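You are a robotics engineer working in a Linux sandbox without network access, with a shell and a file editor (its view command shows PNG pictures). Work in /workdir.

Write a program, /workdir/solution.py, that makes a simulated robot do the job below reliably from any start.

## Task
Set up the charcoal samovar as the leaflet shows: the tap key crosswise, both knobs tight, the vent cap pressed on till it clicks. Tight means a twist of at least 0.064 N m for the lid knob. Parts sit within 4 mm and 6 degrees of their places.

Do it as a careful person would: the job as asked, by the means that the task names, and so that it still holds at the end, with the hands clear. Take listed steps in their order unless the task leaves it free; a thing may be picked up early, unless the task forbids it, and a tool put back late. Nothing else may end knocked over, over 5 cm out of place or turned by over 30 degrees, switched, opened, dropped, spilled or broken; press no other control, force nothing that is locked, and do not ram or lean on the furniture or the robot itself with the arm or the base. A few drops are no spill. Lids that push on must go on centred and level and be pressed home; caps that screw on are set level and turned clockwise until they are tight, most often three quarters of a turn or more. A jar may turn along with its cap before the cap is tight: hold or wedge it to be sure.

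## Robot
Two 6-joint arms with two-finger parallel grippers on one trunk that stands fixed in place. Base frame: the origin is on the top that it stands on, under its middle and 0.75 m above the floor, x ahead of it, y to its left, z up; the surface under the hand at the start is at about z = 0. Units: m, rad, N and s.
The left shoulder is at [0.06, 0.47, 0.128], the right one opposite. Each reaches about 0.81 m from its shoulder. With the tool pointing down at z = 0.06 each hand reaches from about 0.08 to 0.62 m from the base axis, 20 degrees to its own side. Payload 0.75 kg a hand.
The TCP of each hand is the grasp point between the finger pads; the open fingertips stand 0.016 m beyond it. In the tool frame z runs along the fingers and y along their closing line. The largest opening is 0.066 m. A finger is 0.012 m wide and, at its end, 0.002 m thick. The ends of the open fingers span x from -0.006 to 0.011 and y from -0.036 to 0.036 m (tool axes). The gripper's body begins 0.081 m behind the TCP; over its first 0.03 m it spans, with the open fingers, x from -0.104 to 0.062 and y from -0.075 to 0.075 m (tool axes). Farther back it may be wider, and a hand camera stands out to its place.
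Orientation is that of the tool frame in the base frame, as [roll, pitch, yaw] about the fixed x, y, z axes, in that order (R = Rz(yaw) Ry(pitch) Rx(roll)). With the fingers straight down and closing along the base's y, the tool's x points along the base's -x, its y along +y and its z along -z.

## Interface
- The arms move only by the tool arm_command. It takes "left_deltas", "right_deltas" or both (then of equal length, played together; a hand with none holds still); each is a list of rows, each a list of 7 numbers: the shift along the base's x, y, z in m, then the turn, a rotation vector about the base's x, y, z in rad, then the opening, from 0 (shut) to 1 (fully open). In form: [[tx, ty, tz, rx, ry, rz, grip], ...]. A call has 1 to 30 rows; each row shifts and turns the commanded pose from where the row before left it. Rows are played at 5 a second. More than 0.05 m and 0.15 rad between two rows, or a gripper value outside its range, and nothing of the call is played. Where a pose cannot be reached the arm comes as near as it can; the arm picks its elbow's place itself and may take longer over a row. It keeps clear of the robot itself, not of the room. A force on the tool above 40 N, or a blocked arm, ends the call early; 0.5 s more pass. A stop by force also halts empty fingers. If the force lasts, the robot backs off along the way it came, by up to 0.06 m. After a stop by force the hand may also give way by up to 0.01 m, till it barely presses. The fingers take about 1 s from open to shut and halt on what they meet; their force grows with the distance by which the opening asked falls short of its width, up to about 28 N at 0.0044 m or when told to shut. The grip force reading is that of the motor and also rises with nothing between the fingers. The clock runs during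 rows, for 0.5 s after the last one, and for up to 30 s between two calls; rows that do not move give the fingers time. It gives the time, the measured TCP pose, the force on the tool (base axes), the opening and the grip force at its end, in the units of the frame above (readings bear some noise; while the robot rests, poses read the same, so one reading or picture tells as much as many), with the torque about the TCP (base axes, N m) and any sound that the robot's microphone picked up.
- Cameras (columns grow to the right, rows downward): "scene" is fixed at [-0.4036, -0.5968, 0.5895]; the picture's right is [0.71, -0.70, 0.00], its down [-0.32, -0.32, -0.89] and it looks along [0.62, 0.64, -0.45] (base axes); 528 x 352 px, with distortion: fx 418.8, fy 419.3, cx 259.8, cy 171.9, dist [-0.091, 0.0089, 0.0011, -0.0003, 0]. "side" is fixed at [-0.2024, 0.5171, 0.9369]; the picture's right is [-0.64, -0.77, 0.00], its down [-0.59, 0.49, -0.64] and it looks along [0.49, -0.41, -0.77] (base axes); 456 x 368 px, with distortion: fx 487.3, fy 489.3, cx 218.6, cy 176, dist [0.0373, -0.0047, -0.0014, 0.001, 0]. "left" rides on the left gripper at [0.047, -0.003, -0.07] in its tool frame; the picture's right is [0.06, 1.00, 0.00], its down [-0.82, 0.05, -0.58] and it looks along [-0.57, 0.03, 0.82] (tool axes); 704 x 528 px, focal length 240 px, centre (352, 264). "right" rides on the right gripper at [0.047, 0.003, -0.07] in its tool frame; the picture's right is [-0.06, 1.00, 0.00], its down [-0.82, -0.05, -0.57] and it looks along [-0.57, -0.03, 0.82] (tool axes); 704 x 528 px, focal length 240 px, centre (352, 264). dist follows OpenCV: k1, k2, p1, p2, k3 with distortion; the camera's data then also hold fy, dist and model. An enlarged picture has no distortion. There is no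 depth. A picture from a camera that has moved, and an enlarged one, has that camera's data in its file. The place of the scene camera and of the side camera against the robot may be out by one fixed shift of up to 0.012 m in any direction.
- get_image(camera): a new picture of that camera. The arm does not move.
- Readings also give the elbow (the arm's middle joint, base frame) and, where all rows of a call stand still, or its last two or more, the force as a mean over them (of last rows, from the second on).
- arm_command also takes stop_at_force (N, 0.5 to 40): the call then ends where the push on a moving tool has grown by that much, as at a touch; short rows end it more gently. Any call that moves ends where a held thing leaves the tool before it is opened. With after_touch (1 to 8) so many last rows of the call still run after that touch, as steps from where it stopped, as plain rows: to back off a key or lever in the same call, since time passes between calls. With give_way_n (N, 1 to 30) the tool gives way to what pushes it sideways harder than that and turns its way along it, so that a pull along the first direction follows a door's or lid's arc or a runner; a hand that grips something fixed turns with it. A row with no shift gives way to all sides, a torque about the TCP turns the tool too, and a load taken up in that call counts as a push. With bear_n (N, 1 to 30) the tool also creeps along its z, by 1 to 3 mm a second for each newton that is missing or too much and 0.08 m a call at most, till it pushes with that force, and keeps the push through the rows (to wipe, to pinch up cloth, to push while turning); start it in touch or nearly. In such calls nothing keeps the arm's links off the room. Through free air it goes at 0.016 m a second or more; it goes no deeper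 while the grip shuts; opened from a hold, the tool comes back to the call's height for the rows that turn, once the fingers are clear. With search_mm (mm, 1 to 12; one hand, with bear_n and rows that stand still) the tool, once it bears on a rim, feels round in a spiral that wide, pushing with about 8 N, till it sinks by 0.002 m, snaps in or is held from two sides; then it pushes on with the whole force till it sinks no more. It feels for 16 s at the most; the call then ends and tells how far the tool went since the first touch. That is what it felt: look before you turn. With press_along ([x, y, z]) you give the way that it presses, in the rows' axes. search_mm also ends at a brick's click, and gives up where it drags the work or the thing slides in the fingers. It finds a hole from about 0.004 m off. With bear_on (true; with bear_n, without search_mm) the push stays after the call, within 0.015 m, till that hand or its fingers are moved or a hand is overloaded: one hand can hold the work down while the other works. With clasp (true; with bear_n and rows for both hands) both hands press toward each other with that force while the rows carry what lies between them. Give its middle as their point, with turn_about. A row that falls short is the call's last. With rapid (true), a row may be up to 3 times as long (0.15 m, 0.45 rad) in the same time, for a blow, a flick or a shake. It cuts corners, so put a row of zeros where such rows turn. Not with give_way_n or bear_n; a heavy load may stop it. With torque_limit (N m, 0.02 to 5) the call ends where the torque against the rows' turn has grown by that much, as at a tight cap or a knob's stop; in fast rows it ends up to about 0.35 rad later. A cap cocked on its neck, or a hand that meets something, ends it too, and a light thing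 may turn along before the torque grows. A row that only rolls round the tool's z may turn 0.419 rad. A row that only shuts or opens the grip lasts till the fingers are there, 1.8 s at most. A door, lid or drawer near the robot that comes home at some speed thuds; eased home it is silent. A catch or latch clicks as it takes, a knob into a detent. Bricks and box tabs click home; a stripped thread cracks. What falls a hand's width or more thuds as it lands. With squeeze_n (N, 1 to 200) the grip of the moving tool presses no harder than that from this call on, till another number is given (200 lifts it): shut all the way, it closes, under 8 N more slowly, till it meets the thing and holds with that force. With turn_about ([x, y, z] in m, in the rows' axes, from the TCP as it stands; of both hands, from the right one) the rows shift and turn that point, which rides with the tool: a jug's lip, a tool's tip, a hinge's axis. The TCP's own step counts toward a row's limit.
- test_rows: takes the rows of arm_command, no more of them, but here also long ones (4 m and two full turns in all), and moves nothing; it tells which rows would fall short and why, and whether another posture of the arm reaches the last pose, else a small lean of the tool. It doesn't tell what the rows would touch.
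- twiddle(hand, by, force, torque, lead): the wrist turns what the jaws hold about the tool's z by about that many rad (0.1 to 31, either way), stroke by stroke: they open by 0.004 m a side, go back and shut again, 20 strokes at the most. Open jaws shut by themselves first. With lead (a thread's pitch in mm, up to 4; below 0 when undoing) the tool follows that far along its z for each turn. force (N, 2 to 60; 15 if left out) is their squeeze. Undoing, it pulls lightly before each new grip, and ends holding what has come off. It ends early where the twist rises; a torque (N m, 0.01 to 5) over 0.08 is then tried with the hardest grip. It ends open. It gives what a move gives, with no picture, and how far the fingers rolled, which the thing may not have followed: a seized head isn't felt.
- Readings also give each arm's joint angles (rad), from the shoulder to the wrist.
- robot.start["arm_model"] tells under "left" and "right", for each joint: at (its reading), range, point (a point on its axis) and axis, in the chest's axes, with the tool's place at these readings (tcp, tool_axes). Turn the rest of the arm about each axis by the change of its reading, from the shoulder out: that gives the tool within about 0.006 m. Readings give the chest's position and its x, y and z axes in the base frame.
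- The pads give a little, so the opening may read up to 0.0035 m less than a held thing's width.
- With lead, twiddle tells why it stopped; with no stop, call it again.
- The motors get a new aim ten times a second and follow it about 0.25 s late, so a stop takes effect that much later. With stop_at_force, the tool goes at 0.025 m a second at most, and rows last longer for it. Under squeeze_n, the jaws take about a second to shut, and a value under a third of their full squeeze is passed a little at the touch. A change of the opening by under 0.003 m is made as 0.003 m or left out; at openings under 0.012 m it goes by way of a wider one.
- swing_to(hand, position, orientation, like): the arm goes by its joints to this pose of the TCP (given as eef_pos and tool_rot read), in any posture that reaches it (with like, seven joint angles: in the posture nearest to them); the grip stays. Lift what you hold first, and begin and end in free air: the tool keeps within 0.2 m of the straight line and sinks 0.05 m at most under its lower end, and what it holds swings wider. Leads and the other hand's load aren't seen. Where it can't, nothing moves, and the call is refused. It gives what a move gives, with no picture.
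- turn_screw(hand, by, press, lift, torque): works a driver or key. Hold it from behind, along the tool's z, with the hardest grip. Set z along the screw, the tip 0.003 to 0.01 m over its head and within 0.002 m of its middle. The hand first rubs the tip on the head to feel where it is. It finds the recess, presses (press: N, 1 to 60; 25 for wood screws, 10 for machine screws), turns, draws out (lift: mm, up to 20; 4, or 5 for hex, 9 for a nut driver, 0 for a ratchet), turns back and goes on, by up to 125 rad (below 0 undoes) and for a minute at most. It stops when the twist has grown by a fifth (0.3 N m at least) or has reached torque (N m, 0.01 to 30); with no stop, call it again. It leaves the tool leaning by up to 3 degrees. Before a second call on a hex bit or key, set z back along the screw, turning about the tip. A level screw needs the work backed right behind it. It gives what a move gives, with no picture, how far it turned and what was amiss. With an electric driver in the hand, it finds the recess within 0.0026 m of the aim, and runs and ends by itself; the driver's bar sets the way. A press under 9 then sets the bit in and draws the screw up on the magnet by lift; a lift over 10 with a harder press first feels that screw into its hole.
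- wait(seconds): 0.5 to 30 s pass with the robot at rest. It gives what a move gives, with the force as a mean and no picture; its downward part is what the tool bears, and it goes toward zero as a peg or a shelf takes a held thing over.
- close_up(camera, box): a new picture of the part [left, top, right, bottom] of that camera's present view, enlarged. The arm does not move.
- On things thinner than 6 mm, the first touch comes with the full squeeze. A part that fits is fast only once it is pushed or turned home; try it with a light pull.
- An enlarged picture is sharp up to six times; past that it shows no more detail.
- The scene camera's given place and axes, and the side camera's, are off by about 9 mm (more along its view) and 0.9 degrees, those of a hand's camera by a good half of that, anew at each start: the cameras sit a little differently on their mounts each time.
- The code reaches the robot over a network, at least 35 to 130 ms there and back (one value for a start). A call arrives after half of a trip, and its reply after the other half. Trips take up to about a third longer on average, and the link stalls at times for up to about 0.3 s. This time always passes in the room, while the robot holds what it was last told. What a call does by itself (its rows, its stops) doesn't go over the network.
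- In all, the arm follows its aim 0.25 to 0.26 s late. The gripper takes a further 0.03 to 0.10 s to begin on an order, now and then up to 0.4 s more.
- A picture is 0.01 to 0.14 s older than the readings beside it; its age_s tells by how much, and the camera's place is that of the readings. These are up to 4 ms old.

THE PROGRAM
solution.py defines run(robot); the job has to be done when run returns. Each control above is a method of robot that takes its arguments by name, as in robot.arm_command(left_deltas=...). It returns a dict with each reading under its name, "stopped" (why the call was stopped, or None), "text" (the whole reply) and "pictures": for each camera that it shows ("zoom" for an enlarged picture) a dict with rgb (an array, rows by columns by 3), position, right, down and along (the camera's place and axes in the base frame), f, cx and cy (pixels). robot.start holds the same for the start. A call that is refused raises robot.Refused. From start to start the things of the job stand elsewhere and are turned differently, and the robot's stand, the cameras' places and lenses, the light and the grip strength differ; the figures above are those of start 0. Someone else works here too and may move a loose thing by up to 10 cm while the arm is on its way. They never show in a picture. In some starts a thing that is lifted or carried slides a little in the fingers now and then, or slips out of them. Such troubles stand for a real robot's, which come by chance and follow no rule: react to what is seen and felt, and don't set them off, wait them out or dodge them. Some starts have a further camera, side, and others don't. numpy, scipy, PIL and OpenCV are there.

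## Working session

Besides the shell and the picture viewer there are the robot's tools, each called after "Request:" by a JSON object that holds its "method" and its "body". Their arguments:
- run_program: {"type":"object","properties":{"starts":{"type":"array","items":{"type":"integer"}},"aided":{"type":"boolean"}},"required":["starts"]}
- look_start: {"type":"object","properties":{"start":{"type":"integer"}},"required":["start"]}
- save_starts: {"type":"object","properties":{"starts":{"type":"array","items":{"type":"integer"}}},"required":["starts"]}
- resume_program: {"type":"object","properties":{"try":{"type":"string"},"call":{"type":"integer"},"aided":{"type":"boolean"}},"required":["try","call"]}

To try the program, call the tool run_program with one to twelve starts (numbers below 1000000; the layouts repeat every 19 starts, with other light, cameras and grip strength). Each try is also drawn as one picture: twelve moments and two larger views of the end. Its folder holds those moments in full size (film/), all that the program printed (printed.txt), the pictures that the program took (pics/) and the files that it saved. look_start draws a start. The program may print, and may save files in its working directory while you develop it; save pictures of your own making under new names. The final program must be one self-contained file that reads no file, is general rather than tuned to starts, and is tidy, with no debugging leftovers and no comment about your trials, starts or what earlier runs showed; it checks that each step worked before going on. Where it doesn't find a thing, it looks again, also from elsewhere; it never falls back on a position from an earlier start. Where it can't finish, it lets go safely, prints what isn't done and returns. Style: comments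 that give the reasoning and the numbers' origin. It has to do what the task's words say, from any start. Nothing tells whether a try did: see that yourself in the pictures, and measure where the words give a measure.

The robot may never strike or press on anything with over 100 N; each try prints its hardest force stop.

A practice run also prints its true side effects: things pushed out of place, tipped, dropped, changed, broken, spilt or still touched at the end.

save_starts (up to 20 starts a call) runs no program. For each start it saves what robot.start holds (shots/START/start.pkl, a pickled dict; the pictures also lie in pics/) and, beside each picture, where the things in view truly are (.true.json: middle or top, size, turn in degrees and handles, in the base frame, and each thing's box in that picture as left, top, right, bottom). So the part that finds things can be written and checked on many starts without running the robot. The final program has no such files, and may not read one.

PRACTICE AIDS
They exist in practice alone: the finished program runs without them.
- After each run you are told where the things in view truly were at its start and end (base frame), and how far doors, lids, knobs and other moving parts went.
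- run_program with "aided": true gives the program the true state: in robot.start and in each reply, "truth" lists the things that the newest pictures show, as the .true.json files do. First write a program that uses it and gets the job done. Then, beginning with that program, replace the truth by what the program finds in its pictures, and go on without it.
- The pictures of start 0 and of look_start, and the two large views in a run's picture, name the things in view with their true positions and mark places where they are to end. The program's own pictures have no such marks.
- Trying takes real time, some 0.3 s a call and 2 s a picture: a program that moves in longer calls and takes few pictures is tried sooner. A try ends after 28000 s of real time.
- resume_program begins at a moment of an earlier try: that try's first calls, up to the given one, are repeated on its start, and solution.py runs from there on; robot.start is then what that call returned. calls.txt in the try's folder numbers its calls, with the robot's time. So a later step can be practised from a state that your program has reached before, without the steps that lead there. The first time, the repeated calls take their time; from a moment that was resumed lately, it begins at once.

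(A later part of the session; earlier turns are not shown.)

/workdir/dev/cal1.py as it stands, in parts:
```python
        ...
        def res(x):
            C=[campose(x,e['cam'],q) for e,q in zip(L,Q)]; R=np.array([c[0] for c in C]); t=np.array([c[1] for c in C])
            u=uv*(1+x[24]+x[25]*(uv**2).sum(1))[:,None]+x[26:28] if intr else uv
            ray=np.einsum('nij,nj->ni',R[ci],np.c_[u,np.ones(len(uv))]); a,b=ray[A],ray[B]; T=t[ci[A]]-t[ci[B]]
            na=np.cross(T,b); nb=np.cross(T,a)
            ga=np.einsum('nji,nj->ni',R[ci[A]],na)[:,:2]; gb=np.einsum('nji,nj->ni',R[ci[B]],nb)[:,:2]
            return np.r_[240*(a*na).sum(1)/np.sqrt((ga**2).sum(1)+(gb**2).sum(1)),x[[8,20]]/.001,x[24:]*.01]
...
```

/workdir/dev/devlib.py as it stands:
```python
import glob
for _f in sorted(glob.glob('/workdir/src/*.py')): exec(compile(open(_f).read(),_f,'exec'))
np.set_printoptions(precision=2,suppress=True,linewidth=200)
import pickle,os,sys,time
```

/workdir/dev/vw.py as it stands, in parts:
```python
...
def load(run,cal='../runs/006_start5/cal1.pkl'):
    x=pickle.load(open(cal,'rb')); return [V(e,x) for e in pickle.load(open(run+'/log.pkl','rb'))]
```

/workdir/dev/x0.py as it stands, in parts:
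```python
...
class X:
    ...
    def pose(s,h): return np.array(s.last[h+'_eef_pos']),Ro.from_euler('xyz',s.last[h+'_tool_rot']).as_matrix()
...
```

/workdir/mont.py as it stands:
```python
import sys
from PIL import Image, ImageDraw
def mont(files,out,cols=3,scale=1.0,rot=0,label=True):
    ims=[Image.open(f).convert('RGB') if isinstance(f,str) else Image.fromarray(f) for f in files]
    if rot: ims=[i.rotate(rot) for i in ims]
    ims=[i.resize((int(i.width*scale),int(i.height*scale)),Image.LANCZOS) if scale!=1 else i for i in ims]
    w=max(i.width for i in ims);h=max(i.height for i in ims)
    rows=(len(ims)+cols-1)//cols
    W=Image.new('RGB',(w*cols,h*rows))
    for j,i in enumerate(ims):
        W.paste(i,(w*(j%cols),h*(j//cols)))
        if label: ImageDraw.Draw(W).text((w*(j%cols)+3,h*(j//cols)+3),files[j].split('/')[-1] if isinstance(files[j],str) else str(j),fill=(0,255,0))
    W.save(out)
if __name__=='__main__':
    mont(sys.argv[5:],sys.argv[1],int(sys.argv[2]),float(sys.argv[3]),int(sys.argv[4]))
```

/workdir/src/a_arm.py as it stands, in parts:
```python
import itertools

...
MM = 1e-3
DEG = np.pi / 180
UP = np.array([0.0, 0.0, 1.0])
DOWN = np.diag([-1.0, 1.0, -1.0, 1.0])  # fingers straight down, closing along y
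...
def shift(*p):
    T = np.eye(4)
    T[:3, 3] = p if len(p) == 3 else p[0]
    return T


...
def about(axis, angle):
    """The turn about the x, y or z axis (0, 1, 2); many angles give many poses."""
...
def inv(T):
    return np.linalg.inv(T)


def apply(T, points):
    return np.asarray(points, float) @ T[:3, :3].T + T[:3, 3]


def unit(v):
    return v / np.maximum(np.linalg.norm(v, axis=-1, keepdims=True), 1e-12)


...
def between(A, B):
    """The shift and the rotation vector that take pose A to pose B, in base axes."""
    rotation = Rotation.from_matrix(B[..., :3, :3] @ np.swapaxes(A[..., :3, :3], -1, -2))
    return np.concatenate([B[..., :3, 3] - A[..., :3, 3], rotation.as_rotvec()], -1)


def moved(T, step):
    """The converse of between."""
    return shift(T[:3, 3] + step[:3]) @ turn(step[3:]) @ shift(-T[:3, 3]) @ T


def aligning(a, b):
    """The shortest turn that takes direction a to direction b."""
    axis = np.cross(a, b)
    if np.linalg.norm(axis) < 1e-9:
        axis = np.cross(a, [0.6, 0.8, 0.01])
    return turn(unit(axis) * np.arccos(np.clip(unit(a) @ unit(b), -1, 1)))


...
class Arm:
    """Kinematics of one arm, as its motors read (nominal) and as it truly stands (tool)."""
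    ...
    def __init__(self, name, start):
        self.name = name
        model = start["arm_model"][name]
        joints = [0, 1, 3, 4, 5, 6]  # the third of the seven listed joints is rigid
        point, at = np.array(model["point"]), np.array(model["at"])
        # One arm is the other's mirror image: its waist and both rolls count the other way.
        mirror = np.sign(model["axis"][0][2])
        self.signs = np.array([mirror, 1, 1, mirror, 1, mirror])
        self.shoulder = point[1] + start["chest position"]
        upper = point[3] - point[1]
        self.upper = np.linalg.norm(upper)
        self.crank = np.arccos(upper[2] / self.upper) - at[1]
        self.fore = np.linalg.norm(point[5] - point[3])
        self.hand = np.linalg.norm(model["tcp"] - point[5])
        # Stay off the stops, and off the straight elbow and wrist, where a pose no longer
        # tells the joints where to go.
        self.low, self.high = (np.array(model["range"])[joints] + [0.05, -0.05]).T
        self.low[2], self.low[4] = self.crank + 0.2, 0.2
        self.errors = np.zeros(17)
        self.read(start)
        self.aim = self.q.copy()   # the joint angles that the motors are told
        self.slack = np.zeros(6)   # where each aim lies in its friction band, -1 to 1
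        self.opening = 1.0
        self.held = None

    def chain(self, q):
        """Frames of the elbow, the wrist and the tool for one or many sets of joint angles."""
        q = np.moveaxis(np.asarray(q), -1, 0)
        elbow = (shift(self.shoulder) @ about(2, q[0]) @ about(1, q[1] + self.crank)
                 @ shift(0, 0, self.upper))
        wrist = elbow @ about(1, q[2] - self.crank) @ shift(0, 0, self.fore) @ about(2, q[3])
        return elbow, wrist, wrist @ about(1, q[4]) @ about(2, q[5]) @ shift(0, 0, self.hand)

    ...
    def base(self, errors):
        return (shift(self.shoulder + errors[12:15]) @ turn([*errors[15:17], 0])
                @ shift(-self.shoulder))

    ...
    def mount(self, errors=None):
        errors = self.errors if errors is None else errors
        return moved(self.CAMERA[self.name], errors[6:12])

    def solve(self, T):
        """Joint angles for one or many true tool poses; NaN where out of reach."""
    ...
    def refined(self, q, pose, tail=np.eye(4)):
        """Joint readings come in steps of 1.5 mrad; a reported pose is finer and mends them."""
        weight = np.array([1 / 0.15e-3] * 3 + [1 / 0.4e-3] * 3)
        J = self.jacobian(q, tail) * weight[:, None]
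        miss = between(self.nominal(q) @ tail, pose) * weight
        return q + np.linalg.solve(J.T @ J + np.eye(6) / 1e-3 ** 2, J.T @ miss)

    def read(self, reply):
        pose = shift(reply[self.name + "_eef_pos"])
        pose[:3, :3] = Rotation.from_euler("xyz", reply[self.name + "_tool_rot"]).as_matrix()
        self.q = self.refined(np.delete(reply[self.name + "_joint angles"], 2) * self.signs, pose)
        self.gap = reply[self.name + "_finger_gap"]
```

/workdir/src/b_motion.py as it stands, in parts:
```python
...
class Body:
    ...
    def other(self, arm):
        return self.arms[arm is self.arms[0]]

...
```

```bash
cd /workdir; cat > src/c_shapes.py <<'E'


# ---------------------------------------------------------------- shapes (their sizes in mm)

def spread(a, b, spacing):
    """Points along the straight pieces from a[i] to b[i], and the piece of each."""
    counts = np.ceil(np.linalg.norm(b - a, axis=1) / spacing).astype(int)
    piece = np.repeat(np.arange(len(a)), counts)
    share = (np.arange(len(piece)) - (np.cumsum(counts) - counts)[piece] + 0.5) / counts[piece]
    return a[piece] + share[:, None] * (b - a)[piece], piece


def around(r, angle, z):
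    return np.stack(np.broadcast_arrays(r * np.cos(angle), r * np.sin(angle), z), -1)


class Turned:
    """A solid of revolution: radius, height, radius, height ... from below, outward and up."""

    def __init__(self, outline, at=np.eye(4), rims=True):
        self.at, self.back = at, inv(at)
        self.outline = outline = np.reshape(outline, (-1, 2)) * MM
        self.normals = unit((np.roll(outline, -1, 0) - outline)[:, ::-1] * [1, -1])
        self.rims = rims
        middle = [0, (outline[:, 1].min() + outline[:, 1].max()) / 2]
        self.centre = apply(at, [0, *middle])
        self.radius = np.linalg.norm(outline - middle, axis=1).max()
        # The signed distance over the half section, as a table.
        self.cell = max(0.12 * MM, self.radius / 500)
        self.corner = np.array([0, outline[:, 1].min() - 0.02])
        self.last = ((outline.max(0) + 0.02 - self.corner) / self.cell).astype(int)
        filled = cv2.fillPoly(np.zeros(self.last[::-1] + 1, np.uint8),
                              [np.rint((outline - self.corner) / self.cell).astype(np.int32)], 1)
        self.table = self.cell * (cv2.distanceTransform(1 - filled, cv2.DIST_L2, 0)
                                  - cv2.distanceTransform(filled, cv2.DIST_L2, 0))

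    def distance(self, points):
        p = apply(self.back, points)
        r, z = np.hypot(p[..., 0], p[..., 1]) / self.cell, (p[..., 2] - self.corner[1]) / self.cell
        column, row = np.minimum(r, self.last[0]), np.clip(z, 0, self.last[1])
        return (self.table[(row + 0.5).astype(int), (column + 0.5).astype(int)]
                + np.hypot(r - column, z - row) * self.cell)

    def circles(self, outline, spacing):
        angle, ring = spread(np.zeros((len(outline), 1)), 2 * np.pi * outline[:, :1], spacing)
        return angle[:, 0] / outline[ring, 0], ring

    def skin(self, spacing):
        outline = np.vstack([self.outline, spread(self.outline, np.roll(self.outline, -1, 0), spacing)[0]])
        angle, ring = self.circles(outline, spacing)
        return apply(self.at, around(outline[ring, 0], angle, outline[ring, 1]))

    def edges(self, eye, spacing):
        """Points and directions of the creases, and of the outline as seen from the eye."""
        eye, outline, normals = apply(self.back, eye), self.outline, self.normals
        away, bearing = np.hypot(*eye[:2]) + 1e-9, np.arctan2(eye[1], eye[0])
        angle, ring = self.circles(outline, spacing)
        sight = np.c_[away * np.cos(angle - bearing), np.full(len(ring), eye[2])] - outline[ring]
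        facing = [(sight * n).sum(1) > 0 for n in (normals[ring], normals[ring - 1])]
        crease = (normals[ring] * normals[ring - 1]).sum(1) < np.cos(35 * DEG)
        keep = ((facing[0] != facing[1]) | (crease & facing[0])) & self.rims
        points = [around(outline[ring, 0], angle, outline[ring, 1])[keep]]
        ways = [around(1, angle + np.pi / 2, 0)[keep]]
        # A cone's outline is the two lines along which the line of sight grazes it.
        place, side = spread(outline, np.roll(outline, -1, 0), spacing)
        n = normals[side]
        cosine = ((place * n).sum(1) - n[:, 1] * eye[2]) / (n[:, 0] * away + 1e-12)
        keep = (abs(cosine) < 1) & (place[:, 0] > 0)
        for sign in (-1, 1):
            angle = bearing + sign * np.arccos(cosine[keep])
            points.append(around(place[keep, 0], angle, place[keep, 1]))
            ways.append(around(-n[keep, 1], angle, n[keep, 0]))
        return apply(self.at, np.vstack(points)), np.vstack(ways) @ self.at[:3, :3].T


class Hull:
    """The convex solid round some corners."""

    def __init__(self, corners):
        corners = np.array(corners, float) * MM
        hull = ConvexHull(corners)
        self.planes = np.unique(hull.equations.round(6), axis=0)
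        self.centre = (corners.min(0) + corners.max(0)) / 2
        self.radius = np.linalg.norm(corners - self.centre, axis=1).max()
        ends = [np.delete(hull.simplices[face], k)
                for face, k in itertools.product(range(len(hull.simplices)), range(3))
                if face < hull.neighbors[face, k]
                and hull.equations[face, :3] @ hull.equations[hull.neighbors[face, k], :3] < 0.98]
        self.ends = corners[np.transpose(ends)]

    def distance(self, points):
        return (points @ self.planes[:, :3].T + self.planes[:, 3]).max(-1)

    def skin(self, spacing):
        return np.vstack([spread(*self.ends, spacing)[0], np.unique(np.vstack(self.ends), axis=0)])

    def edges(self, eye, spacing):
        points, piece = spread(*self.ends, spacing)
        return points, unit(self.ends[1] - self.ends[0])[piece]


def block(x, y, z):
    return Hull(list(itertools.product(x, y, z)))


def pipe(radius, *course):
    """Round bars from each point of the course to the next."""
    course = np.array(course, float)
    return [Turned([0, 0, radius, 0, radius, length, 0, length], shift(a * MM) @ aligning(UP, b - a), False)
            for a, b, length in zip(course, course[1:], np.linalg.norm(np.diff(course, axis=0), axis=1))]


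class Thing:
    """Some solids with a pose. Its z is its axis, from its underside up."""

    def __init__(self, name, solids, pose=np.eye(4)):
        self.name, self.solids, self.pose = name, solids, pose
        self.centre = max(solids, key=lambda solid: solid.radius).centre
        self.radius = max(np.linalg.norm(s.centre - self.centre) + s.radius for s in solids)

    def at(self, pose):
        twin = copy.copy(self)
        twin.pose = pose
        return twin

    @property
    def middle(self):
        return apply(self.pose, self.centre)

    def skin(self, spacing):
        return np.vstack([solid.skin(spacing) for solid in self.solids])

    def distance(self, points, limit=0.06):
        """Signed distances of some points from the thing, as far as they are below the limit."""
        result = np.full(len(points), limit)
        near = np.flatnonzero(((points - self.middle) ** 2).sum(1) < (self.radius + limit) ** 2)
        local = apply(inv(self.pose), points[near])
        for solid in self.solids if len(near) else []:
            close = ((local - solid.centre) ** 2).sum(1) < (solid.radius + limit) ** 2
            result[near[close]] = np.minimum(result[near[close]], solid.distance(local[close]))
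        return result

    def hides(self, points, eye, margin=-0.3 * MM):
        """Which of the points does the thing, grown by the margin, hide from the eye?"""
        back = inv(self.pose)
        points, eye = apply(back, points), apply(back, eye)
        length = np.linalg.norm(eye - points, axis=1)
        way = (eye - points) / length[:, None]
        hidden = np.zeros(len(points), bool)
        for solid in self.solids:
            nearest = ((solid.centre - points) * way).sum(1)
            chord = (solid.radius + max(margin, 0)) ** 2 - ((solid.centre - points) ** 2).sum(1) + nearest ** 2
            chord = np.sqrt(np.maximum(chord, 0))
            rays = np.flatnonzero(~hidden & (chord > 0) & (nearest + chord > 0) & (nearest - chord < length))
            if len(rays):
                first = np.maximum(nearest - chord, 0.6 * MM)[rays, None]
                last = np.minimum(nearest + chord, length - 0.02)[rays, None]
                steps = np.linspace(0, 1, int(min(solid.radius / MM + 8, 48))) ** 1.5
                along = (first + (last - first) * steps)[..., None] * way[rays, None]
                hidden[rays] = (solid.distance(points[rays, None] + along) < margin).any(1)
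        return hidden
E
cat > src/d_parts.py <<'E'


# ---------------------------------------------------------------- the parts and the robot
# All sizes were measured in close-ups from the calibrated hand cameras. In the finished samovar
# every part stands upright with its frame parallel to the samovar's, whose tap points along -x.

STUD = 0.055    # the studs stand this far to either side of the chimney,
VENT = 0.052    # the vent this far toward the tap,
SOCKET = 0.120  # and the tap's socket this far out

BOARD = Thing("board", [block((-150, 150), (-310, 310), (-8, 0))])
SAMOVAR = Thing("samovar", [
    Turned([0, 10, 50, 10, 31, 30, 31, 57, 55, 66, 75, 89, 75, 164, 70, 172, 70, 179, 72.5, 179, 72.5, 188,
            66.5, 188, 66.5, 100, 21.5, 100, 21.5, 234, 18, 234, 18, 100, 0, 100]),
    Turned([0, 87, 12.5, 87, 12.5, 117, 9, 117, 7.5, 115.5, 7.5, 92, 0, 92], shift(-SOCKET, 0, 0)),
    block((-58, 58), (-58, 58), (0, 12)),
    *pipe(7, (-73, 0, 103), (-109, 0, 103)), *pipe(5, (-131, 0, 103), (-148, 0, 98), (-157, 0, 75)),
    *[bar for side in (-1, 1) for bar in pipe(8, (-30, 105 * side, 152), (30, 105 * side, 152))],
    *[bar for side in (-1, 1) for x in (-25, 25) for bar in pipe(3, (x, 70 * side, 152), (x, 98 * side, 152))]])
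STAND = Thing("key stand", [Turned([7.5, 0, 19, 0, 19, 25, 7.5, 25])])
KEY = Thing("tap key", [
    Turned([0, 0, 7, 0, 7, 23, 11, 23, 11, 27, 0, 27]),
    Hull([(x, side * y, z) for x in (-2.75, 2.75) for side in (-1, 1)
          for y, z in ((5, 27), (18, 43), (14, 55), (0, 61))])])
LID = Thing("ring lid", [
    Turned([23, 0, 66, 0, 66, 4, 74, 4, 74, 7, 36, 10.5, 28, 10.5, 28, 29, 23, 29]),
    *[Turned([0, 9, 3, 9, 3, 22, 0, 22], shift(0, y, 0)) for y in (STUD, -STUD)],
    Turned([0, 9, 4.5, 9, 4.5, 20, 0, 20], shift(-VENT, 0, 0))])
KNOB = Thing("knob", [Turned([3.2, 0, 8, 0, 8, 13, 12.3, 16.5, 12.3, 27.5, 6.5, 32, 0, 32, 0, 14, 3.2, 14])])
CAP = Thing("vent cap", [Turned([4.7, 0, 8.5, 0, 8.5, 15, 3, 18, 3.5, 22, 0, 22, 0, 12, 4.7, 12])])
CROWN = Thing("crown", [Turned([22.5, 0, 27.5, 0, 27.5, 29, 31, 30, 31, 39, 28, 39, 28, 35, 22.5, 31])])
POT = Thing("teapot", [
    Turned([0, 0, 26, 0, 26, 4, 37, 12, 43, 23, 45, 36, 42, 48, 35, 58, 26.5, 63, 26.5, 75, 23, 75, 23, 62,
            40, 40, 30, 8, 0, 6]),
    *pipe(3.5, (0, -38, 53), (0, -58, 58), (0, -68, 45), (0, -62, 28), (0, -43, 22)),
    *pipe(5, (0, 44, 30), (0, 62, 40), (0, 76, 65))])
POT_LID = Thing("teapot lid", [
    Turned([0, 0, 22, 0, 22, 6, 28, 6, 28, 9.5, 6, 17, 6, 19, 9, 20, 9, 29, 7, 31, 0, 31])])

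# One finger from its pad's plane outward, and the rest of the hand, in the tool frame.
FINGER = Thing("finger", [Hull([(x, y, z) for z, xs, ys in (
    (16, (-4, 6), (0, 2)), (0, (-9, 10), (0, 9)), (-25, (-20, 20), (3, 22)), (-45, (-27, 30), (4, 26)),
    (-70, (-20, 22), (4, 24))) for x in xs for y in ys])])
FINGERS = (FINGER, Thing("finger", [Hull(np.vstack(FINGER.solids[0].ends) / MM * [1, -1, 1])]))
PALM = Thing("palm", [block((-35, 25), (-75, 75), (-95, -70)), block((-104, 0), (-25, 25), (-135, -88)),
                      block((30, 62), (-22, 22), (-100, -74)), block((-35, 35), (-35, 35), (-215, -95))])
LINK = Thing("arm", pipe(32, (0, 0, -320), (0, 0, 20)))  # upper arm or forearm, back from its far joint
ARM_FOOT = Thing("arm foot", [Turned([0, -128, 105, -128, 105, -50, 60, -40, 60, 35, 0, 35])])
TRUNK = Thing("trunk", [Turned([0, 0, 45, 0, 45, 45, 35, 95, 0, 95]), *pipe(20, (0, 0, 60), (-200, 0, 710))])


def arm_things(arm, q, gap):
    """The arm as things that block a way or a view, fingers first."""
    elbow, wrist, tool = arm.base(arm.errors) @ arm.chain(q + arm.errors[:6])
    return [FINGERS[0].at(tool @ shift(0, gap / 2, 0)), FINGERS[1].at(tool @ shift(0, -gap / 2, 0)),
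            PALM.at(tool), LINK.at(wrist), LINK.at(elbow)]
E
cat > src/e_vision.py <<'E'


# ---------------------------------------------------------------- pictures

class View:
    """A picture from a hand's camera, with the joint angles that it was taken at."""

    def __init__(self, arm, other, picture):
        self.arm, self.rgb = arm, picture["rgb"]
        self.focal, self.centre = picture["f"], np.array([picture["cx"], picture["cy"]]) - 0.5
        stated = np.eye(4)
        stated[:3] = np.transpose([picture[key] for key in ("right", "down", "along", "position")])
        self.q = arm.refined(arm.q, stated, Arm.CAMERA[arm.name])
        self.postures = [(arm, self.q, arm.gap), (other, other.q, other.gap)]
        self.smooth = cv2.GaussianBlur(self.rgb, (0, 0), 0.8)
        self.place()

    def place(self):
        self.pose = self.arm.tool(self.q) @ self.arm.mount()
        self.eye = self.pose[:3, 3]
        self.arms = [thing for posture in self.postures for thing in arm_things(*posture)]

    def project(self, points):
        """Pixels, and pixels to a metre there."""
        local = (points - self.eye) @ self.pose[:3, :3]
        scale = self.focal / np.maximum(local[..., 2], 1e-3)
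        return self.centre + local[..., :2] * scale[..., None], scale

    def shows(self, pixels, border=3):
        return ((pixels > border) & (pixels < np.array(self.rgb.shape[1::-1]) - 1 - border)).all(-1)

    def sees(self, points, things):
        """Which points are in the picture and not behind a thing or an arm?"""
        seen = self.shows(self.project(points)[0])
        for thing, margin in [(t, -0.3 * MM) for t in things] + [(t, 1.5 * MM) for t in self.arms]:
            if seen.any():
                seen[seen] = ~thing.hides(points[seen], self.eye, margin)
        return seen


def sample(image, pixels):
    """The image's values at an array of pixels (rows, columns, 2)."""
    return cv2.remap(image, pixels.astype(np.float32), None, cv2.INTER_LINEAR, borderMode=cv2.BORDER_REPLICATE)


def matches(views):
    """Rays to the same feature from two views: both views' numbers and both rays, as arrays."""
    sift, features = cv2.SIFT_create(1200, contrastThreshold=0.03), []
    for view in views:
        keys, codes = sift.detectAndCompute(cv2.cvtColor(view.rgb, cv2.COLOR_RGB2GRAY), None)
        pixels = cv2.KeyPoint_convert(keys) - 0.25  # SIFT's doubled first octave shifts them by this
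        features.append((np.c_[(pixels - view.centre) / view.focal, np.ones(len(keys))],
                         np.sqrt(codes / codes.sum(1, keepdims=True))))
    found = []
    for i, j in itertools.combinations(range(len(views)), 2):
        likeness = features[i][1] @ features[j][1].T
        each, best = np.arange(len(likeness)), likeness.argmax(1)
        first = likeness[each, best]
        good = first >= likeness.max(0)[best]
        likeness[each, best] = 0
        good &= 1 - first < 0.6 * (1 - likeness.max(1))  # Lowe's ratio test, squared
        a, b = features[i][0][good], features[j][0][best[good]]
        stays = np.linalg.norm(a - b, axis=1) < 0.015  # the hand's own fingers
        found.append(np.c_[np.tile([i, j], (len(a), 1)), a, b][~stays])
    found = np.vstack(found)
    return found[:, 0].astype(int), found[:, 1].astype(int), found[:, 2:5], found[:, 5:]


def calibrate(arms, views):
    """Find the joints' zeros and the cameras' mounts at which matched rays meet.

    The motors' readings are off by degrees, but by the same in every posture. Returns the
    median miss in pixels and the points where the rays met.
    """
    i, j, a, b = matches(views)
    owner, q = np.array([arms.index(v.arm) for v in views]), np.array([v.q for v in views])
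    # How far each error is expected to go, from the data sheet. It settles what rays can't show.
    expected = np.tile([1.5 * DEG, 0.5 * DEG, 0.5 * DEG] + [4 * DEG] * 3 + [5 * MM] * 3 + [0.4 * DEG] * 3
                       + [1 * MM] * 3 + [0.2 * DEG] * 2, 2)

    def rays(errors):
        poses = np.zeros((len(views), 4, 4))
        for k, (arm, own) in enumerate(zip(arms, errors.reshape(2, -1))):
            poses[owner == k] = arm.tool(q[owner == k], own) @ arm.mount(own)
        R, eye = poses[:, :3, :3], poses[:, :3, 3]
        u, v = np.einsum("nij,nj->ni", R[i], a), np.einsum("nij,nj->ni", R[j], b)
        across = np.cross(eye[i] - eye[j], v), np.cross(eye[i] - eye[j], u)
        slope = [np.einsum("nij,ni->nj", R[k][:, :, :2], c) for k, c in zip((i, j), across)]
        miss = views[0].focal * (u * across[0]).sum(1) / np.linalg.norm(np.hstack(slope), axis=1)
        return miss, eye[i], unit(u), eye[j], unit(v)

    errors = np.concatenate([arm.errors for arm in arms])
    for scale in (20, 10, 5, 3, 2, 1, 1, 0.6, 0.6, 0.4, 0.4, 0.4, 0.4):
        miss = rays(errors)[0]
        J = np.transpose([rays(errors + step)[0] - miss for step in np.eye(len(errors)) * 1e-6]) / 1e-6
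        # Neighbouring matches share their errors, so each counts as a tenth of a measurement.
        weight = 0.1 / (scale ** 2 + miss ** 2) * (abs(miss) < 5 * scale)
        errors = errors - np.linalg.solve(J.T * weight @ J + np.diag(expected ** -2.0),
                                          J.T @ (weight * miss) + errors / expected ** 2)
    for arm, own in zip(arms, errors.reshape(2, -1)):
        arm.errors = own
    for view in views:
        view.place()
    miss, p, u, r, v = rays(errors)
    normal = np.cross(u, v)
    square = (normal ** 2).sum(1) + 1e-12
    reach = (np.cross(r - p, v) * normal).sum(1) / square
    good = (abs(miss) < 0.7) & (square > np.sin(8 * DEG) ** 2) & (reach > 0)
    return np.median(abs(miss)), (p + reach[:, None] * u)[good]


# ---------------------------------------------------------------- fitting a shape to its edges

def edge_clues(thing, view, others, reach, solids=None):
    """Search across each edge of the thing that the view should show for edges in the picture.

    Returns, for each point on an edge, how a shift and turn of the thing moves it across the
    edge, and the offsets (both in metres at the thing) and strengths of the picture's edges.
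    """
    spacing = np.clip(thing.radius / 22, 1 * MM, 4 * MM)
    eye = apply(inv(thing.pose), view.eye)
    points, ways = map(np.vstack, zip(*[solid.edges(eye, spacing) for solid in solids or thing.solids]))
    points, ways = apply(thing.pose, points), ways @ thing.pose[:3, :3].T
    seen = view.sees(points, [thing, *others])
    points, ways = points[seen], ways[seen]
    if not len(points):
        return np.zeros((0, 6)), np.zeros((0, 4)), np.zeros((0, 4)), 1.0
    across = unit(np.cross(points - view.eye, ways))
    pixels = view.project(points)[0]
    along = unit(view.project(points + 1e-4 * ways)[0] - pixels)
    normal = along[:, ::-1] * [1, -1]
    scale = ((view.project(points + 1e-4 * across)[0] - pixels) * normal).sum(1) / 1e-4
    half = int(np.clip(reach * np.median(abs(scale)), 3, 40)) + 2
    steps = np.arange(-half, half + 1.0)
    line = pixels[:, None] + steps[:, None] * normal[:, None]
    colour = sum(sample(view.smooth, line + k * along[:, None]).astype(np.float32) for k in (-1.5, 0, 1.5)) / 3
    contrast = np.linalg.norm(colour[:, 2:] - colour[:, :-2], axis=2) / (colour[:, 1:-1].mean(2) + 40)
    left, middle, right = contrast[:, :-2], contrast[:, 1:-1], contrast[:, 2:]
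    peak = (middle > left) & (middle >= right) & view.shows(line[:, 2:-2], 0)
    offset = steps[2:-2] + 0.5 * (left - right) / np.minimum(left - 2 * middle + right, -1e-6)
    # The grain gives contrasts of up to 0.03; from 0.2 on an edge is as sure as it gets.
    strength = np.where(peak, np.clip((middle - 0.03) / 0.17, 0, 1) ** 0.5, 0)
    best = np.argsort(-strength * np.exp(-(steps[2:-2] / half) ** 2), 1)[:, :4]
    return (np.c_[across, np.cross(points - thing.middle, across)],
            np.take_along_axis(offset, best, 1) / scale[:, None], np.take_along_axis(strength, best, 1),
            1 / np.median(abs(scale)))


def agreement(thing, views, others, solids=None, blur=0.4 * MM):
    """For each point on the thing's edges, 0 to 1: do the pictures have an edge there?"""
    result = []
    for view in views:
        _, offset, strength, pixel = edge_clues(thing, view, others, 2 * blur, solids)
        result.append((strength * np.exp(-0.5 * (offset / max(blur, 0.7 * pixel)) ** 2)).max(1))
    return np.concatenate(result)


def fit(thing, views, others=(), reaches=(4, 2, 1), solids=None, doubt=(10 * MM, 15 * DEG)):
    """The thing, moved so that its edges lie on the pictures'. reaches: how far to search (mm)."""
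    first = thing
    prior = np.repeat(doubt, 3) ** -2.0
    for reach in np.array(reaches) * MM:
        clues = [edge_clues(thing, view, others, reach, solids) for view in views]
        J, offset, strength = (np.vstack([clue[k] for clue in clues]) for k in range(3))
        pixel = np.concatenate([np.full(len(clue[0]), clue[3]) for clue in clues])
        gone = between(first.pose @ shift(first.centre), thing.pose @ shift(thing.centre))
        step = np.zeros(6)
        for share in (0.6, 0.5, 0.4, 0.35, 0.3, 0.25, 0.25, 0.25):
            blur = np.maximum(share * reach, 0.6 * pixel)
            miss = offset - (J @ step)[:, None]
            belief = strength * np.exp(-0.5 * (miss / blur[:, None]) ** 2)
            belief /= (belief.sum(1, keepdims=True) + 0.2) * blur[:, None] ** 2 * 10
            step += np.linalg.solve(J.T * belief.sum(1) @ J + np.diag(prior),
                                    J.T @ (belief * miss).sum(1) - prior * (gone + step))
        thing = thing.at(moved(thing.pose @ shift(thing.centre), step) @ shift(-thing.centre))
    return thing
E
sed -i 's/^import itertools/import copy\nimport itertools/' src/a_arm.py
cat > dev/old.py <<'E'
# load the logs of the early runs as Views
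from devlib import *
def load_old(run,arms=None,s=5):
    st=pickle.load(open(f'/workdir/shots/{s}/start.pkl','rb'))
    arms=arms or [Arm(n,st) for n in('left','right')]; out=[]
    for e in pickle.load(open(f'/workdir/runs/{run}/log.pkl','rb')):
        if e['cam'] not in('left','right'): continue
        for a in arms: a.read(e['read'])
        k=e['cam']=='right'; v=View(arms[k],arms[1-k],e['pic']); v.e=e; out.append(v)
    return arms,out
E
cat > /tmp/a.py <<'E'
import sys; sys.path.insert(0,'/workdir/dev')
from old import *
for s in(5,7):
    arms,V=load_old(f'006_start{s}',s=s); t=time.time(); m,P=calibrate(arms,V); print(len(V),time.time()-t,m,len(P))
    E=[a.errors.copy() for a in arms]; pickle.dump(E,open(f'/workdir/runs/006_start{s}/E.pkl','wb'))
    for e in E: print(e[:6]/DEG,e[6:9]*1e3,e[9:12]/DEG,e[12:15]*1e3,e[15:]/DEG)
    rng=np.random.default_rng(0)
    tests=[[shift(x,sg*y,z)@about(2,-sg*w)@about(1,-t)@DOWN for x,y,z,w,t in[(.3,.05,.23,1,0),(.3,0,.3,1,.8),(.15,.2,.02,1,0),(.35,.25,.03,0,0),(.15,0,.15,2,0),(.2,.2,.02,.5,.6)]] for sg in(1,-1)]
    Q=[a.solve(np.array(T)) for a,T in zip(arms,tests)]
    for n in(8,12,12,16):
        sub=[v for a in arms for v in rng.choice([v for v in V if v.arm is a],n,replace=False)]
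        for a in arms: a.errors=np.zeros(17)
        t=time.time(); m,P=calibrate(arms,sub); d=np.vstack([between(a.tool(q,e),a.tool(q)) for a,q,e in zip(arms,Q,E)]); 
        print(n,round(time.time()-t,1),round(m,2),len(P),'mean',d[:,:3].mean(0)*1e3,'std',d[:,:3].std(0)*1e3,'rot',abs(d[:,3:]).max(0)/DEG)
E
python3 /tmp/a.py
```

```text
62 22.090694189071655 11.885544895755178 16441
[-1.06  0.15  0.07  3.62 -2.11  3.94] [-2.94  2.53 -4.67] [-0.3  -0.11  0.03] [-0.03 -0.02 -0.08] [ 0.14 -0.03]
[-0.07  0.05  0.06  0.83 -2.92  0.72] [ 3.78 -2.68 -2.97] [0.24 0.1  0.02] [0.03 0.02 0.08] [-0.09  0.03]
8 2.7 4.39 1266 mean [ 0.77 -0.13  0.77] std [0.26 0.63 0.95] rot [0.33 0.21 0.14]
12 4.2 26.47 1931 mean [ 0.47 -0.23  0.85] std [0.23 0.43 0.45] rot [0.2  0.09 0.11]
12 4.6 2.62 3445 mean [ 0.49 -1.01 -0.73] std [0.46 0.25 0.23] rot [0.12 0.12 0.27]
16 6.5 20.47 3524 mean [-0.01  0.15  0.27] std [0.18 0.14 0.14] rot [0.05 0.06 0.04]
62 17.716843128204346 17.31363014733978 13213
[ 1.58  0.25 -0.42 -3.51  1.9   1.24] [ 3.35 -0.28 -3.05] [-0.26 -0.25  0.01] [0.07 1.51 0.16] [-0.11 -0.07]
[ 1.1  -0.05 -0.02 -1.82 -0.85 -1.49] [-4.24  2.43  2.02] [-0.29 -0.39 -0.03] [-0.07 -1.51 -0.16] [0.01 0.07]
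8 2.1 16.28 737 mean [0.13 0.27 0.04] std [0.26 0.74 0.16] rot [0.07 0.07 0.03]
12 3.6 17.67 2142 mean [ 0.19  0.16 -0.09] std [0.2  0.51 0.16] rot [0.06 0.05 0.09]
12 3.6 18.18 2014 mean [ 0.87  0.57 -0.23] std [0.32 0.71 0.43] rot [0.09 0.07 0.28]
16 5.8 19.58 3427 mean [ 0.34 -0.19 -0.28] std [0.23 0.69 0.12] rot [0.07 0.06 0.09]
```

```bash
cd /workdir; cat > dev/draw.py <<'E'
from devlib import *
sys.path.insert(0,'/workdir')
from mont import mont
def overlay(v,things,others=(),col=(0,255,0),hands=False,up=1,sp=None):
    im=v.rgb.copy()
    if up!=1: im=cv2.resize(im,None,fx=up,fy=up,interpolation=cv2.INTER_CUBIC)
    for t in things:
        eye=apply(inv(t.pose),v.eye); sc=v.project(t.middle)[1]*up
        P=apply(t.pose,np.vstack([s.edges(eye,sp or min(9/sc,.005))[0] for s in t.solids])); P=P[v.sees(P,[*things,*others])]
        for u in (v.project(P)[0]+.5)*up-.5: cv2.circle(im,tuple(np.rint(u*16).astype(int)),14,col,-1,cv2.LINE_AA,4)
    if hands:
        for t in v.arms:
            P=apply(t.pose,t.skin(.002)); u,s=v.project(P)
            for u in (u[v.shows(u)&(s<v.focal/.01)]+.5)*up-.5: cv2.circle(im,tuple(np.rint(u*16).astype(int)),14,(255,0,255),-1,cv2.LINE_AA,4)
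    return im
def side(v,t,ra,rb,res=.1,grid=5,over=True):
    """rectify on the plane through the thing's axis that faces the camera (mm)"""
    e=apply(inv(t.pose),v.eye); a=unit(np.array([-e[1],e[0],0]))
    u=np.arange(ra[0],ra[1],res); w=np.arange(rb[1],rb[0],-res)
    P=apply(t.pose,(u[None,:,None]*a+w[:,None,None]*UP)*MM); im=cv2.remap(v.rgb,v.project(P)[0].astype(np.float32),None,cv2.INTER_CUBIC)
    ov=im.copy()
    for g in np.arange(np.ceil(ra[0]/grid),ra[1]/grid)*grid:
        k=int(round((g-ra[0])/res)); cv2.line(ov,(k,0),(k,len(w)),(0,255,255),1); cv2.putText(im,'%d'%g,(k+1,10),0,.35,(0,255,0))
    for g in np.arange(np.ceil(rb[0]/grid),rb[1]/grid)*grid:
        k=int(round((rb[1]-g)/res)); cv2.line(ov,(0,k),(len(u),k),(0,255,255),1); cv2.putText(im,'%d'%g,(1,k-1),0,.35,(0,255,0))
    return cv2.addWeighted(im,.75,ov,.25,0)
E
cat > /tmp/a.py <<'E'
import sys; sys.path.insert(0,'/workdir/dev')
from old import *
st=pickle.load(open(f'/workdir/shots/5/start.pkl','rb')); arms=[Arm(n,st) for n in('left','right')]
for a,e in zip(arms,pickle.load(open('/workdir/runs/006_start5/E.pkl','rb'))): a.errors=e
_,V=load_old('007_start5',arms); _,V9=load_old('009_start5',arms)
print([(i,v.e['name']) for i,v in enumerate(V) if v.e['box'] is not None]); print([(i,v.e['name'],v.e['box'] is None) for i,v in enumerate(V9)])
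seen={}
for v in V:
    for t in v.e['truth']: seen[(t['name'],tuple(np.round(t.get('centre',t.get('middle',[0])),3)))]=t
for t in seen.values(): print({k:w for k,w in t.items() if k not in('box','handles')})
E
python3 /tmp/a.py
```

```text
[(1, 'sam'), (3, 'sam'), (5, 'sam'), (7, 'tap'), (9, 'tap'), (11, 'lid'), (13, 'lid'), (15, 'lid'), (17, 'crown'), (19, 'crown'), (21, 'crown'), (23, 'key'), (25, 'key'), (27, 'key'), (29, 'key'), (31, 'pot'), (33, 'pot'), (35, 'pot'), (37, 'plid'), (39, 'plid'), (41, 'plid'), (43, 'pot'), (45, 'knob'), (47, 'knob'), (49, 'knob'), (51, 'cap'), (53, 'cap'), (55, 'cap'), (57, 'pole')]
[(0, 'hand', False), (1, 'hand', False), (2, 'own', True), (3, 'hand', False), (4, 'hand', False), (5, 'own', True), (6, 'hand', False), (7, 'hand', False), (8, 'own', True), (9, 'hand', False), (10, 'hand', False), (11, 'own', True)]
{'name': 'tap key', 'centre': [0.23, 0.1, 0.041], 'size': [0.036, 0.022, 0.061], 'yaw': -90.0, 'tilt': 0, 'foot_top_z': [0.01, 0.071]}
{'name': 'ring lid', 'centre': [0.385, 0.197, 0.023], 'size': [0.148, 0.148, 0.029], 'yaw': -90.0, 'tilt': 0, 'foot_top_z': [0.008, 0.037]}
{'name': 'samovar crown', 'centre': [0.247, 0.253, 0.028], 'size': [0.062, 0.062, 0.039], 'yaw': 134.0, 'tilt': 0, 'foot_top_z': [0.008, 0.047]}
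{'name': 'small teapot', 'centre': [0.459, -0.309, 0.046], 'size': [0.152, 0.09, 0.075], 'yaw': 124.0, 'tilt': 0, 'foot_top_z': [0.008, 0.083]}
{'name': 'small teapot lid', 'centre': [0.271, -0.252, 0.024], 'size': [0.056, 0.056, 0.031], 'yaw': -46.0, 'tilt': 0, 'foot_top_z': [0.008, 0.039]}
{'name': 'lid knob', 'centre': [0.093, -0.189, 0.013], 'size': [0.025, 0.025, 0.032], 'yaw': -136.0, 'tilt': 93, 'foot_top_z': [-0.003, 0.028]}
{'name': 'lid knob', 'centre': [0.199, -0.188, 0.02], 'size': [0.025, 0.025, 0.032], 'yaw': -32.0, 'tilt': 93, 'foot_top_z': [0.005, 0.035]}
{'name': 'steam vent cap', 'centre': [0.28, -0.18, 0.016], 'size': [0.017, 0.017, 0.022], 'yaw': -48.0, 'tilt': 88, 'foot_top_z': [0.005, 0.028]}
{'name': 'charcoal samovar', 'centre': [0.319, -0.025, 0.125], 'size': [0.22, 0.232, 0.234], 'yaw': -90.0, 'tilt': 0, 'foot_top_z': [0.008, 0.242]}
{'name': 'tea board', 'centre': [0.325, -0.025, 0.017], 'size': [0.62, 0.3, 0.034], 'yaw': -90.0, 'tilt': 0, 'foot_top_z': [0.0, 0.034]}
{'name': 'charcoal samovar leaflet', 'centre': [0.59, 0.275, 0.133], 'size': [0.42, 0.193, 0.265], 'yaw': -90.0, 'tilt': 0, 'foot_top_z': [0.0, 0.265]}
{'name': 'scrap tray', 'centre': [0.085, 0.645, 0.014], 'size': [0.085, 0.11, 0.028], 'yaw': -90.0, 'tilt': 0, 'foot_top_z': [0.0, 0.028]}
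```

```bash
cd /workdir; cat > dev/shp.py <<'E'
import sys; sys.path.insert(0,'/workdir/dev')
from old import *
from draw import *
st=pickle.load(open(f'/workdir/shots/5/start.pkl','rb')); arms=[Arm(n,st) for n in('left','right')]
for a,e in zip(arms,pickle.load(open('/workdir/runs/006_start5/E.pkl','rb'))): a.errors=e
_,V=load_old('007_start5',arms); _,V9=load_old('009_start5',arms)
Z={}
for v in V:
    if v.e['box'] is not None: Z.setdefault(v.e['name'],[]).append(v)
Z['sam']+=Z['tap']
init=dict(sam=(SAMOVAR,(.36,-.025,.008),0),lid=(LID,(.385,.197,.008),0),crown=(CROWN,(.247,.253,.008),0),key=(KEY,(.23,.1,.01),0),pot=(POT,(.457,-.306,.008),214),plid=(POT_LID,(.271,-.252,.008),0))
try: PO=pickle.load(open('/workdir/dev/PO.pkl','rb'))
except: PO={}
TH=dict(sam=SAMOVAR,lid=LID,crown=CROWN,key=KEY,pot=POT,plid=POT_LID,knob=KNOB,cap=CAP)
if __name__=='__main__':
  for n,(th,p,y) in init.items():
    t0=time.time(); t=fit(th.at(shift(p)@about(2,y*DEG)),Z[n],reaches=(12,8,4,2,1,1),doubt=(.02,5*DEG)); PO[n]=t.pose
    print(n,(t.pose[:3,3]-p)*1e3,between(about(2,y*DEG),t.pose)[3:]/DEG,agreement(t,Z[n],[]).mean(),time.time()-t0)
  pickle.dump(PO,open('/workdir/dev/PO.pkl','wb'))
  mont([overlay(v,[TH[n].at(PO[n])]) for n in('sam',) for v in Z[n]]+[overlay(Z['key'][1],[KEY.at(PO['key'])])],'/workdir/v/a.png',3,.9)
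E
python3 dev/shp.py
```

```text
sam [ 5.93  1.   -2.52] [-0.52  0.71 -0.24] 0.39109062309669307 0.5207371711730957
lid [8.22 1.89 0.81] [-0.62 -1.09 -0.2 ] 0.5370914746381091 0.15221691131591797
crown [ 7.85  2.09 -1.5 ] [-0.23 -0.58  0.  ] 0.6392241243881044 0.19623875617980957
key [-2.32  4.05  1.75] [-0.33  4.55  0.2 ] 0.3694040191142145 0.11368799209594727
pot [11.2  -1.21  0.87] [-0.16  0.08  0.55] 0.5031644606287511 0.20774126052856445
plid [ 8.81  1.61 -0.28] [-0.15  0.17  0.  ] 0.6437891086076019 0.13961052894592285
```

View /workdir/v/a.png

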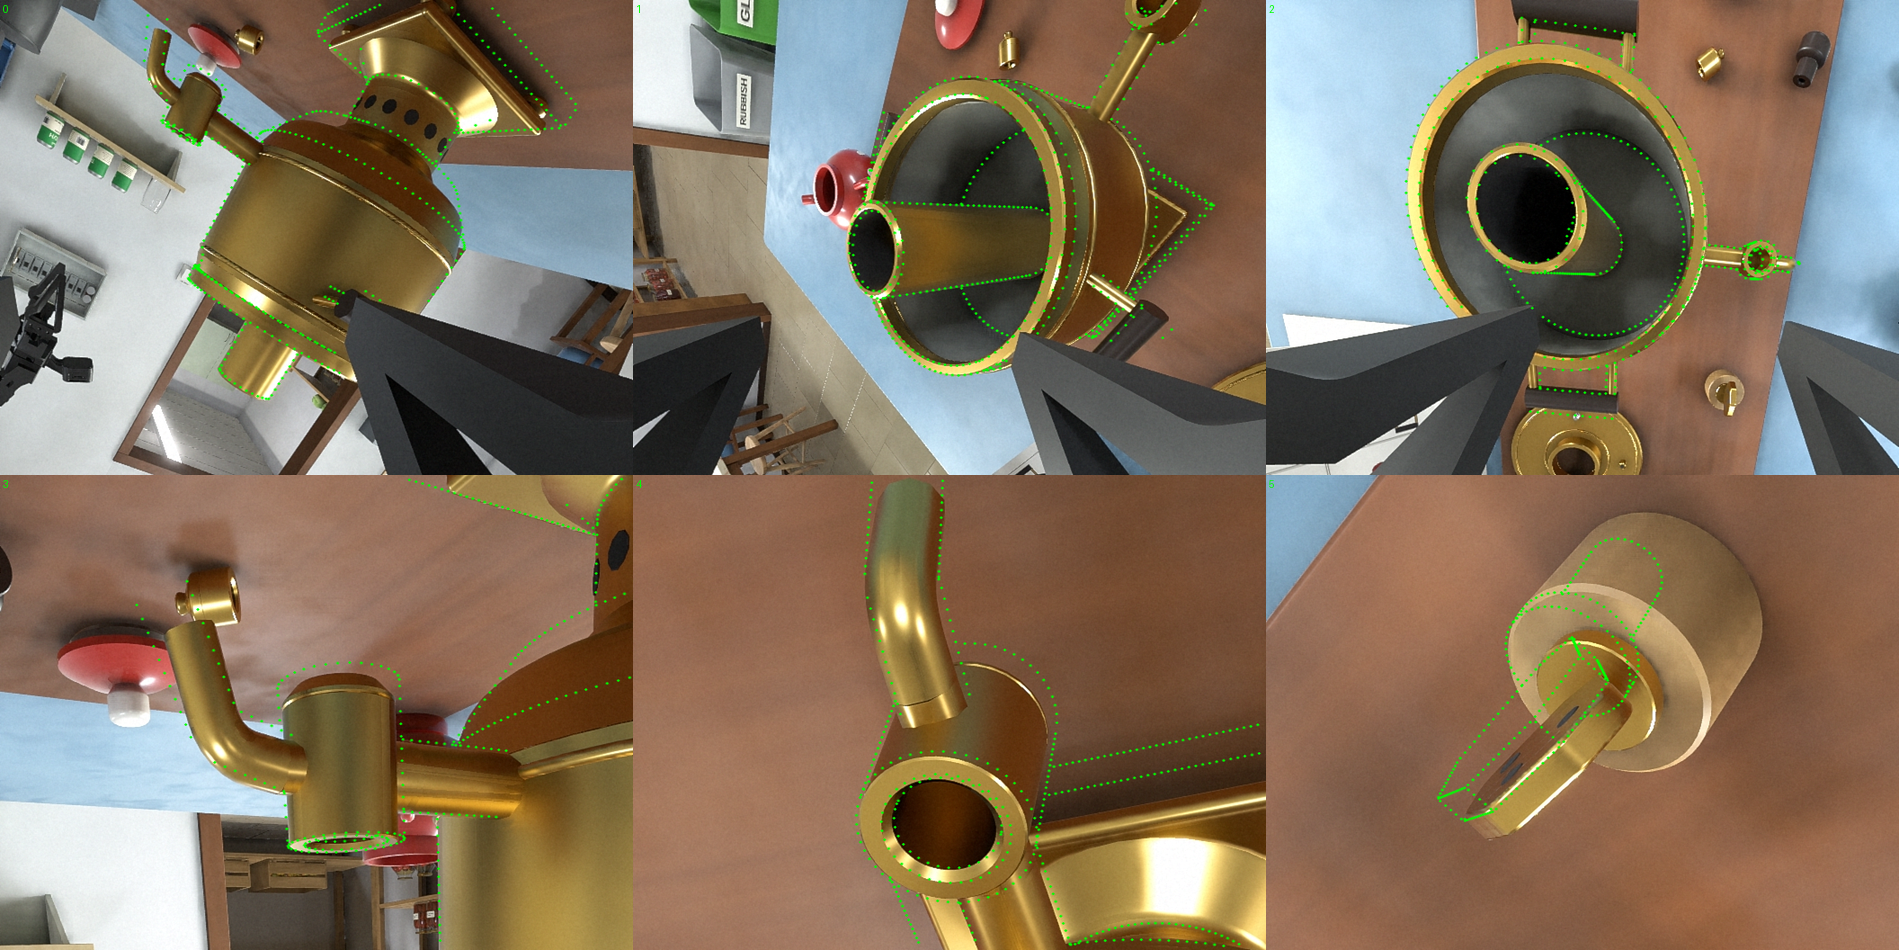

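```bash
cd /workdir; cat > /tmp/a.py <<'E'
import sys; sys.path.insert(0,'/workdir/dev')
from shp import *
S=SAMOVAR.at(shift(.36+.0082,-.025+.0017,.008-.0005))
print([(v.eye*1e3) for v in Z['sam']])
def plane(v,t,a,ra,rb,res,grid):
    class F: pass
    f=copy.copy(v); f2=F(); f2.eye=apply(t.pose,np.array([a[1],-a[0],0.])); f2.rgb=v.rgb; f2.project=v.project
    return side(f2,t,ra,rb,res,grid)
a=side(Z['sam'][0],S,(-90,90),(-5,245),.27,10); b=plane(Z['sam'][3],S,(1,0),(-165,-55),(70,130),.11,5)
c=plane(Z['sam'][2],S.at(S.pose@shift(0,0,.188)@about(0,-np.pi/2)),(1,0),(-80,80),(-30,30),.16,5)
W=np.zeros((930,1680,3),np.uint8); W[:a.shape[0],:a.shape[1]]=a; W[:b.shape[0],675:675+b.shape[1]]=b; W[550:550+c.shape[0],675:675+c.shape[1]]=c
cv2.imwrite('/workdir/v/a.png',W[...,::-1])
E
python3 /tmp/a.py
```

```text
[array([192.32, 297.96, 165.73]), array([282.14, 112.46, 362.34]), array([317.05,  -2.88, 394.17]), array([147.66, 138.56, 152.05]), array([159.83,  32.99, 266.75])]
```

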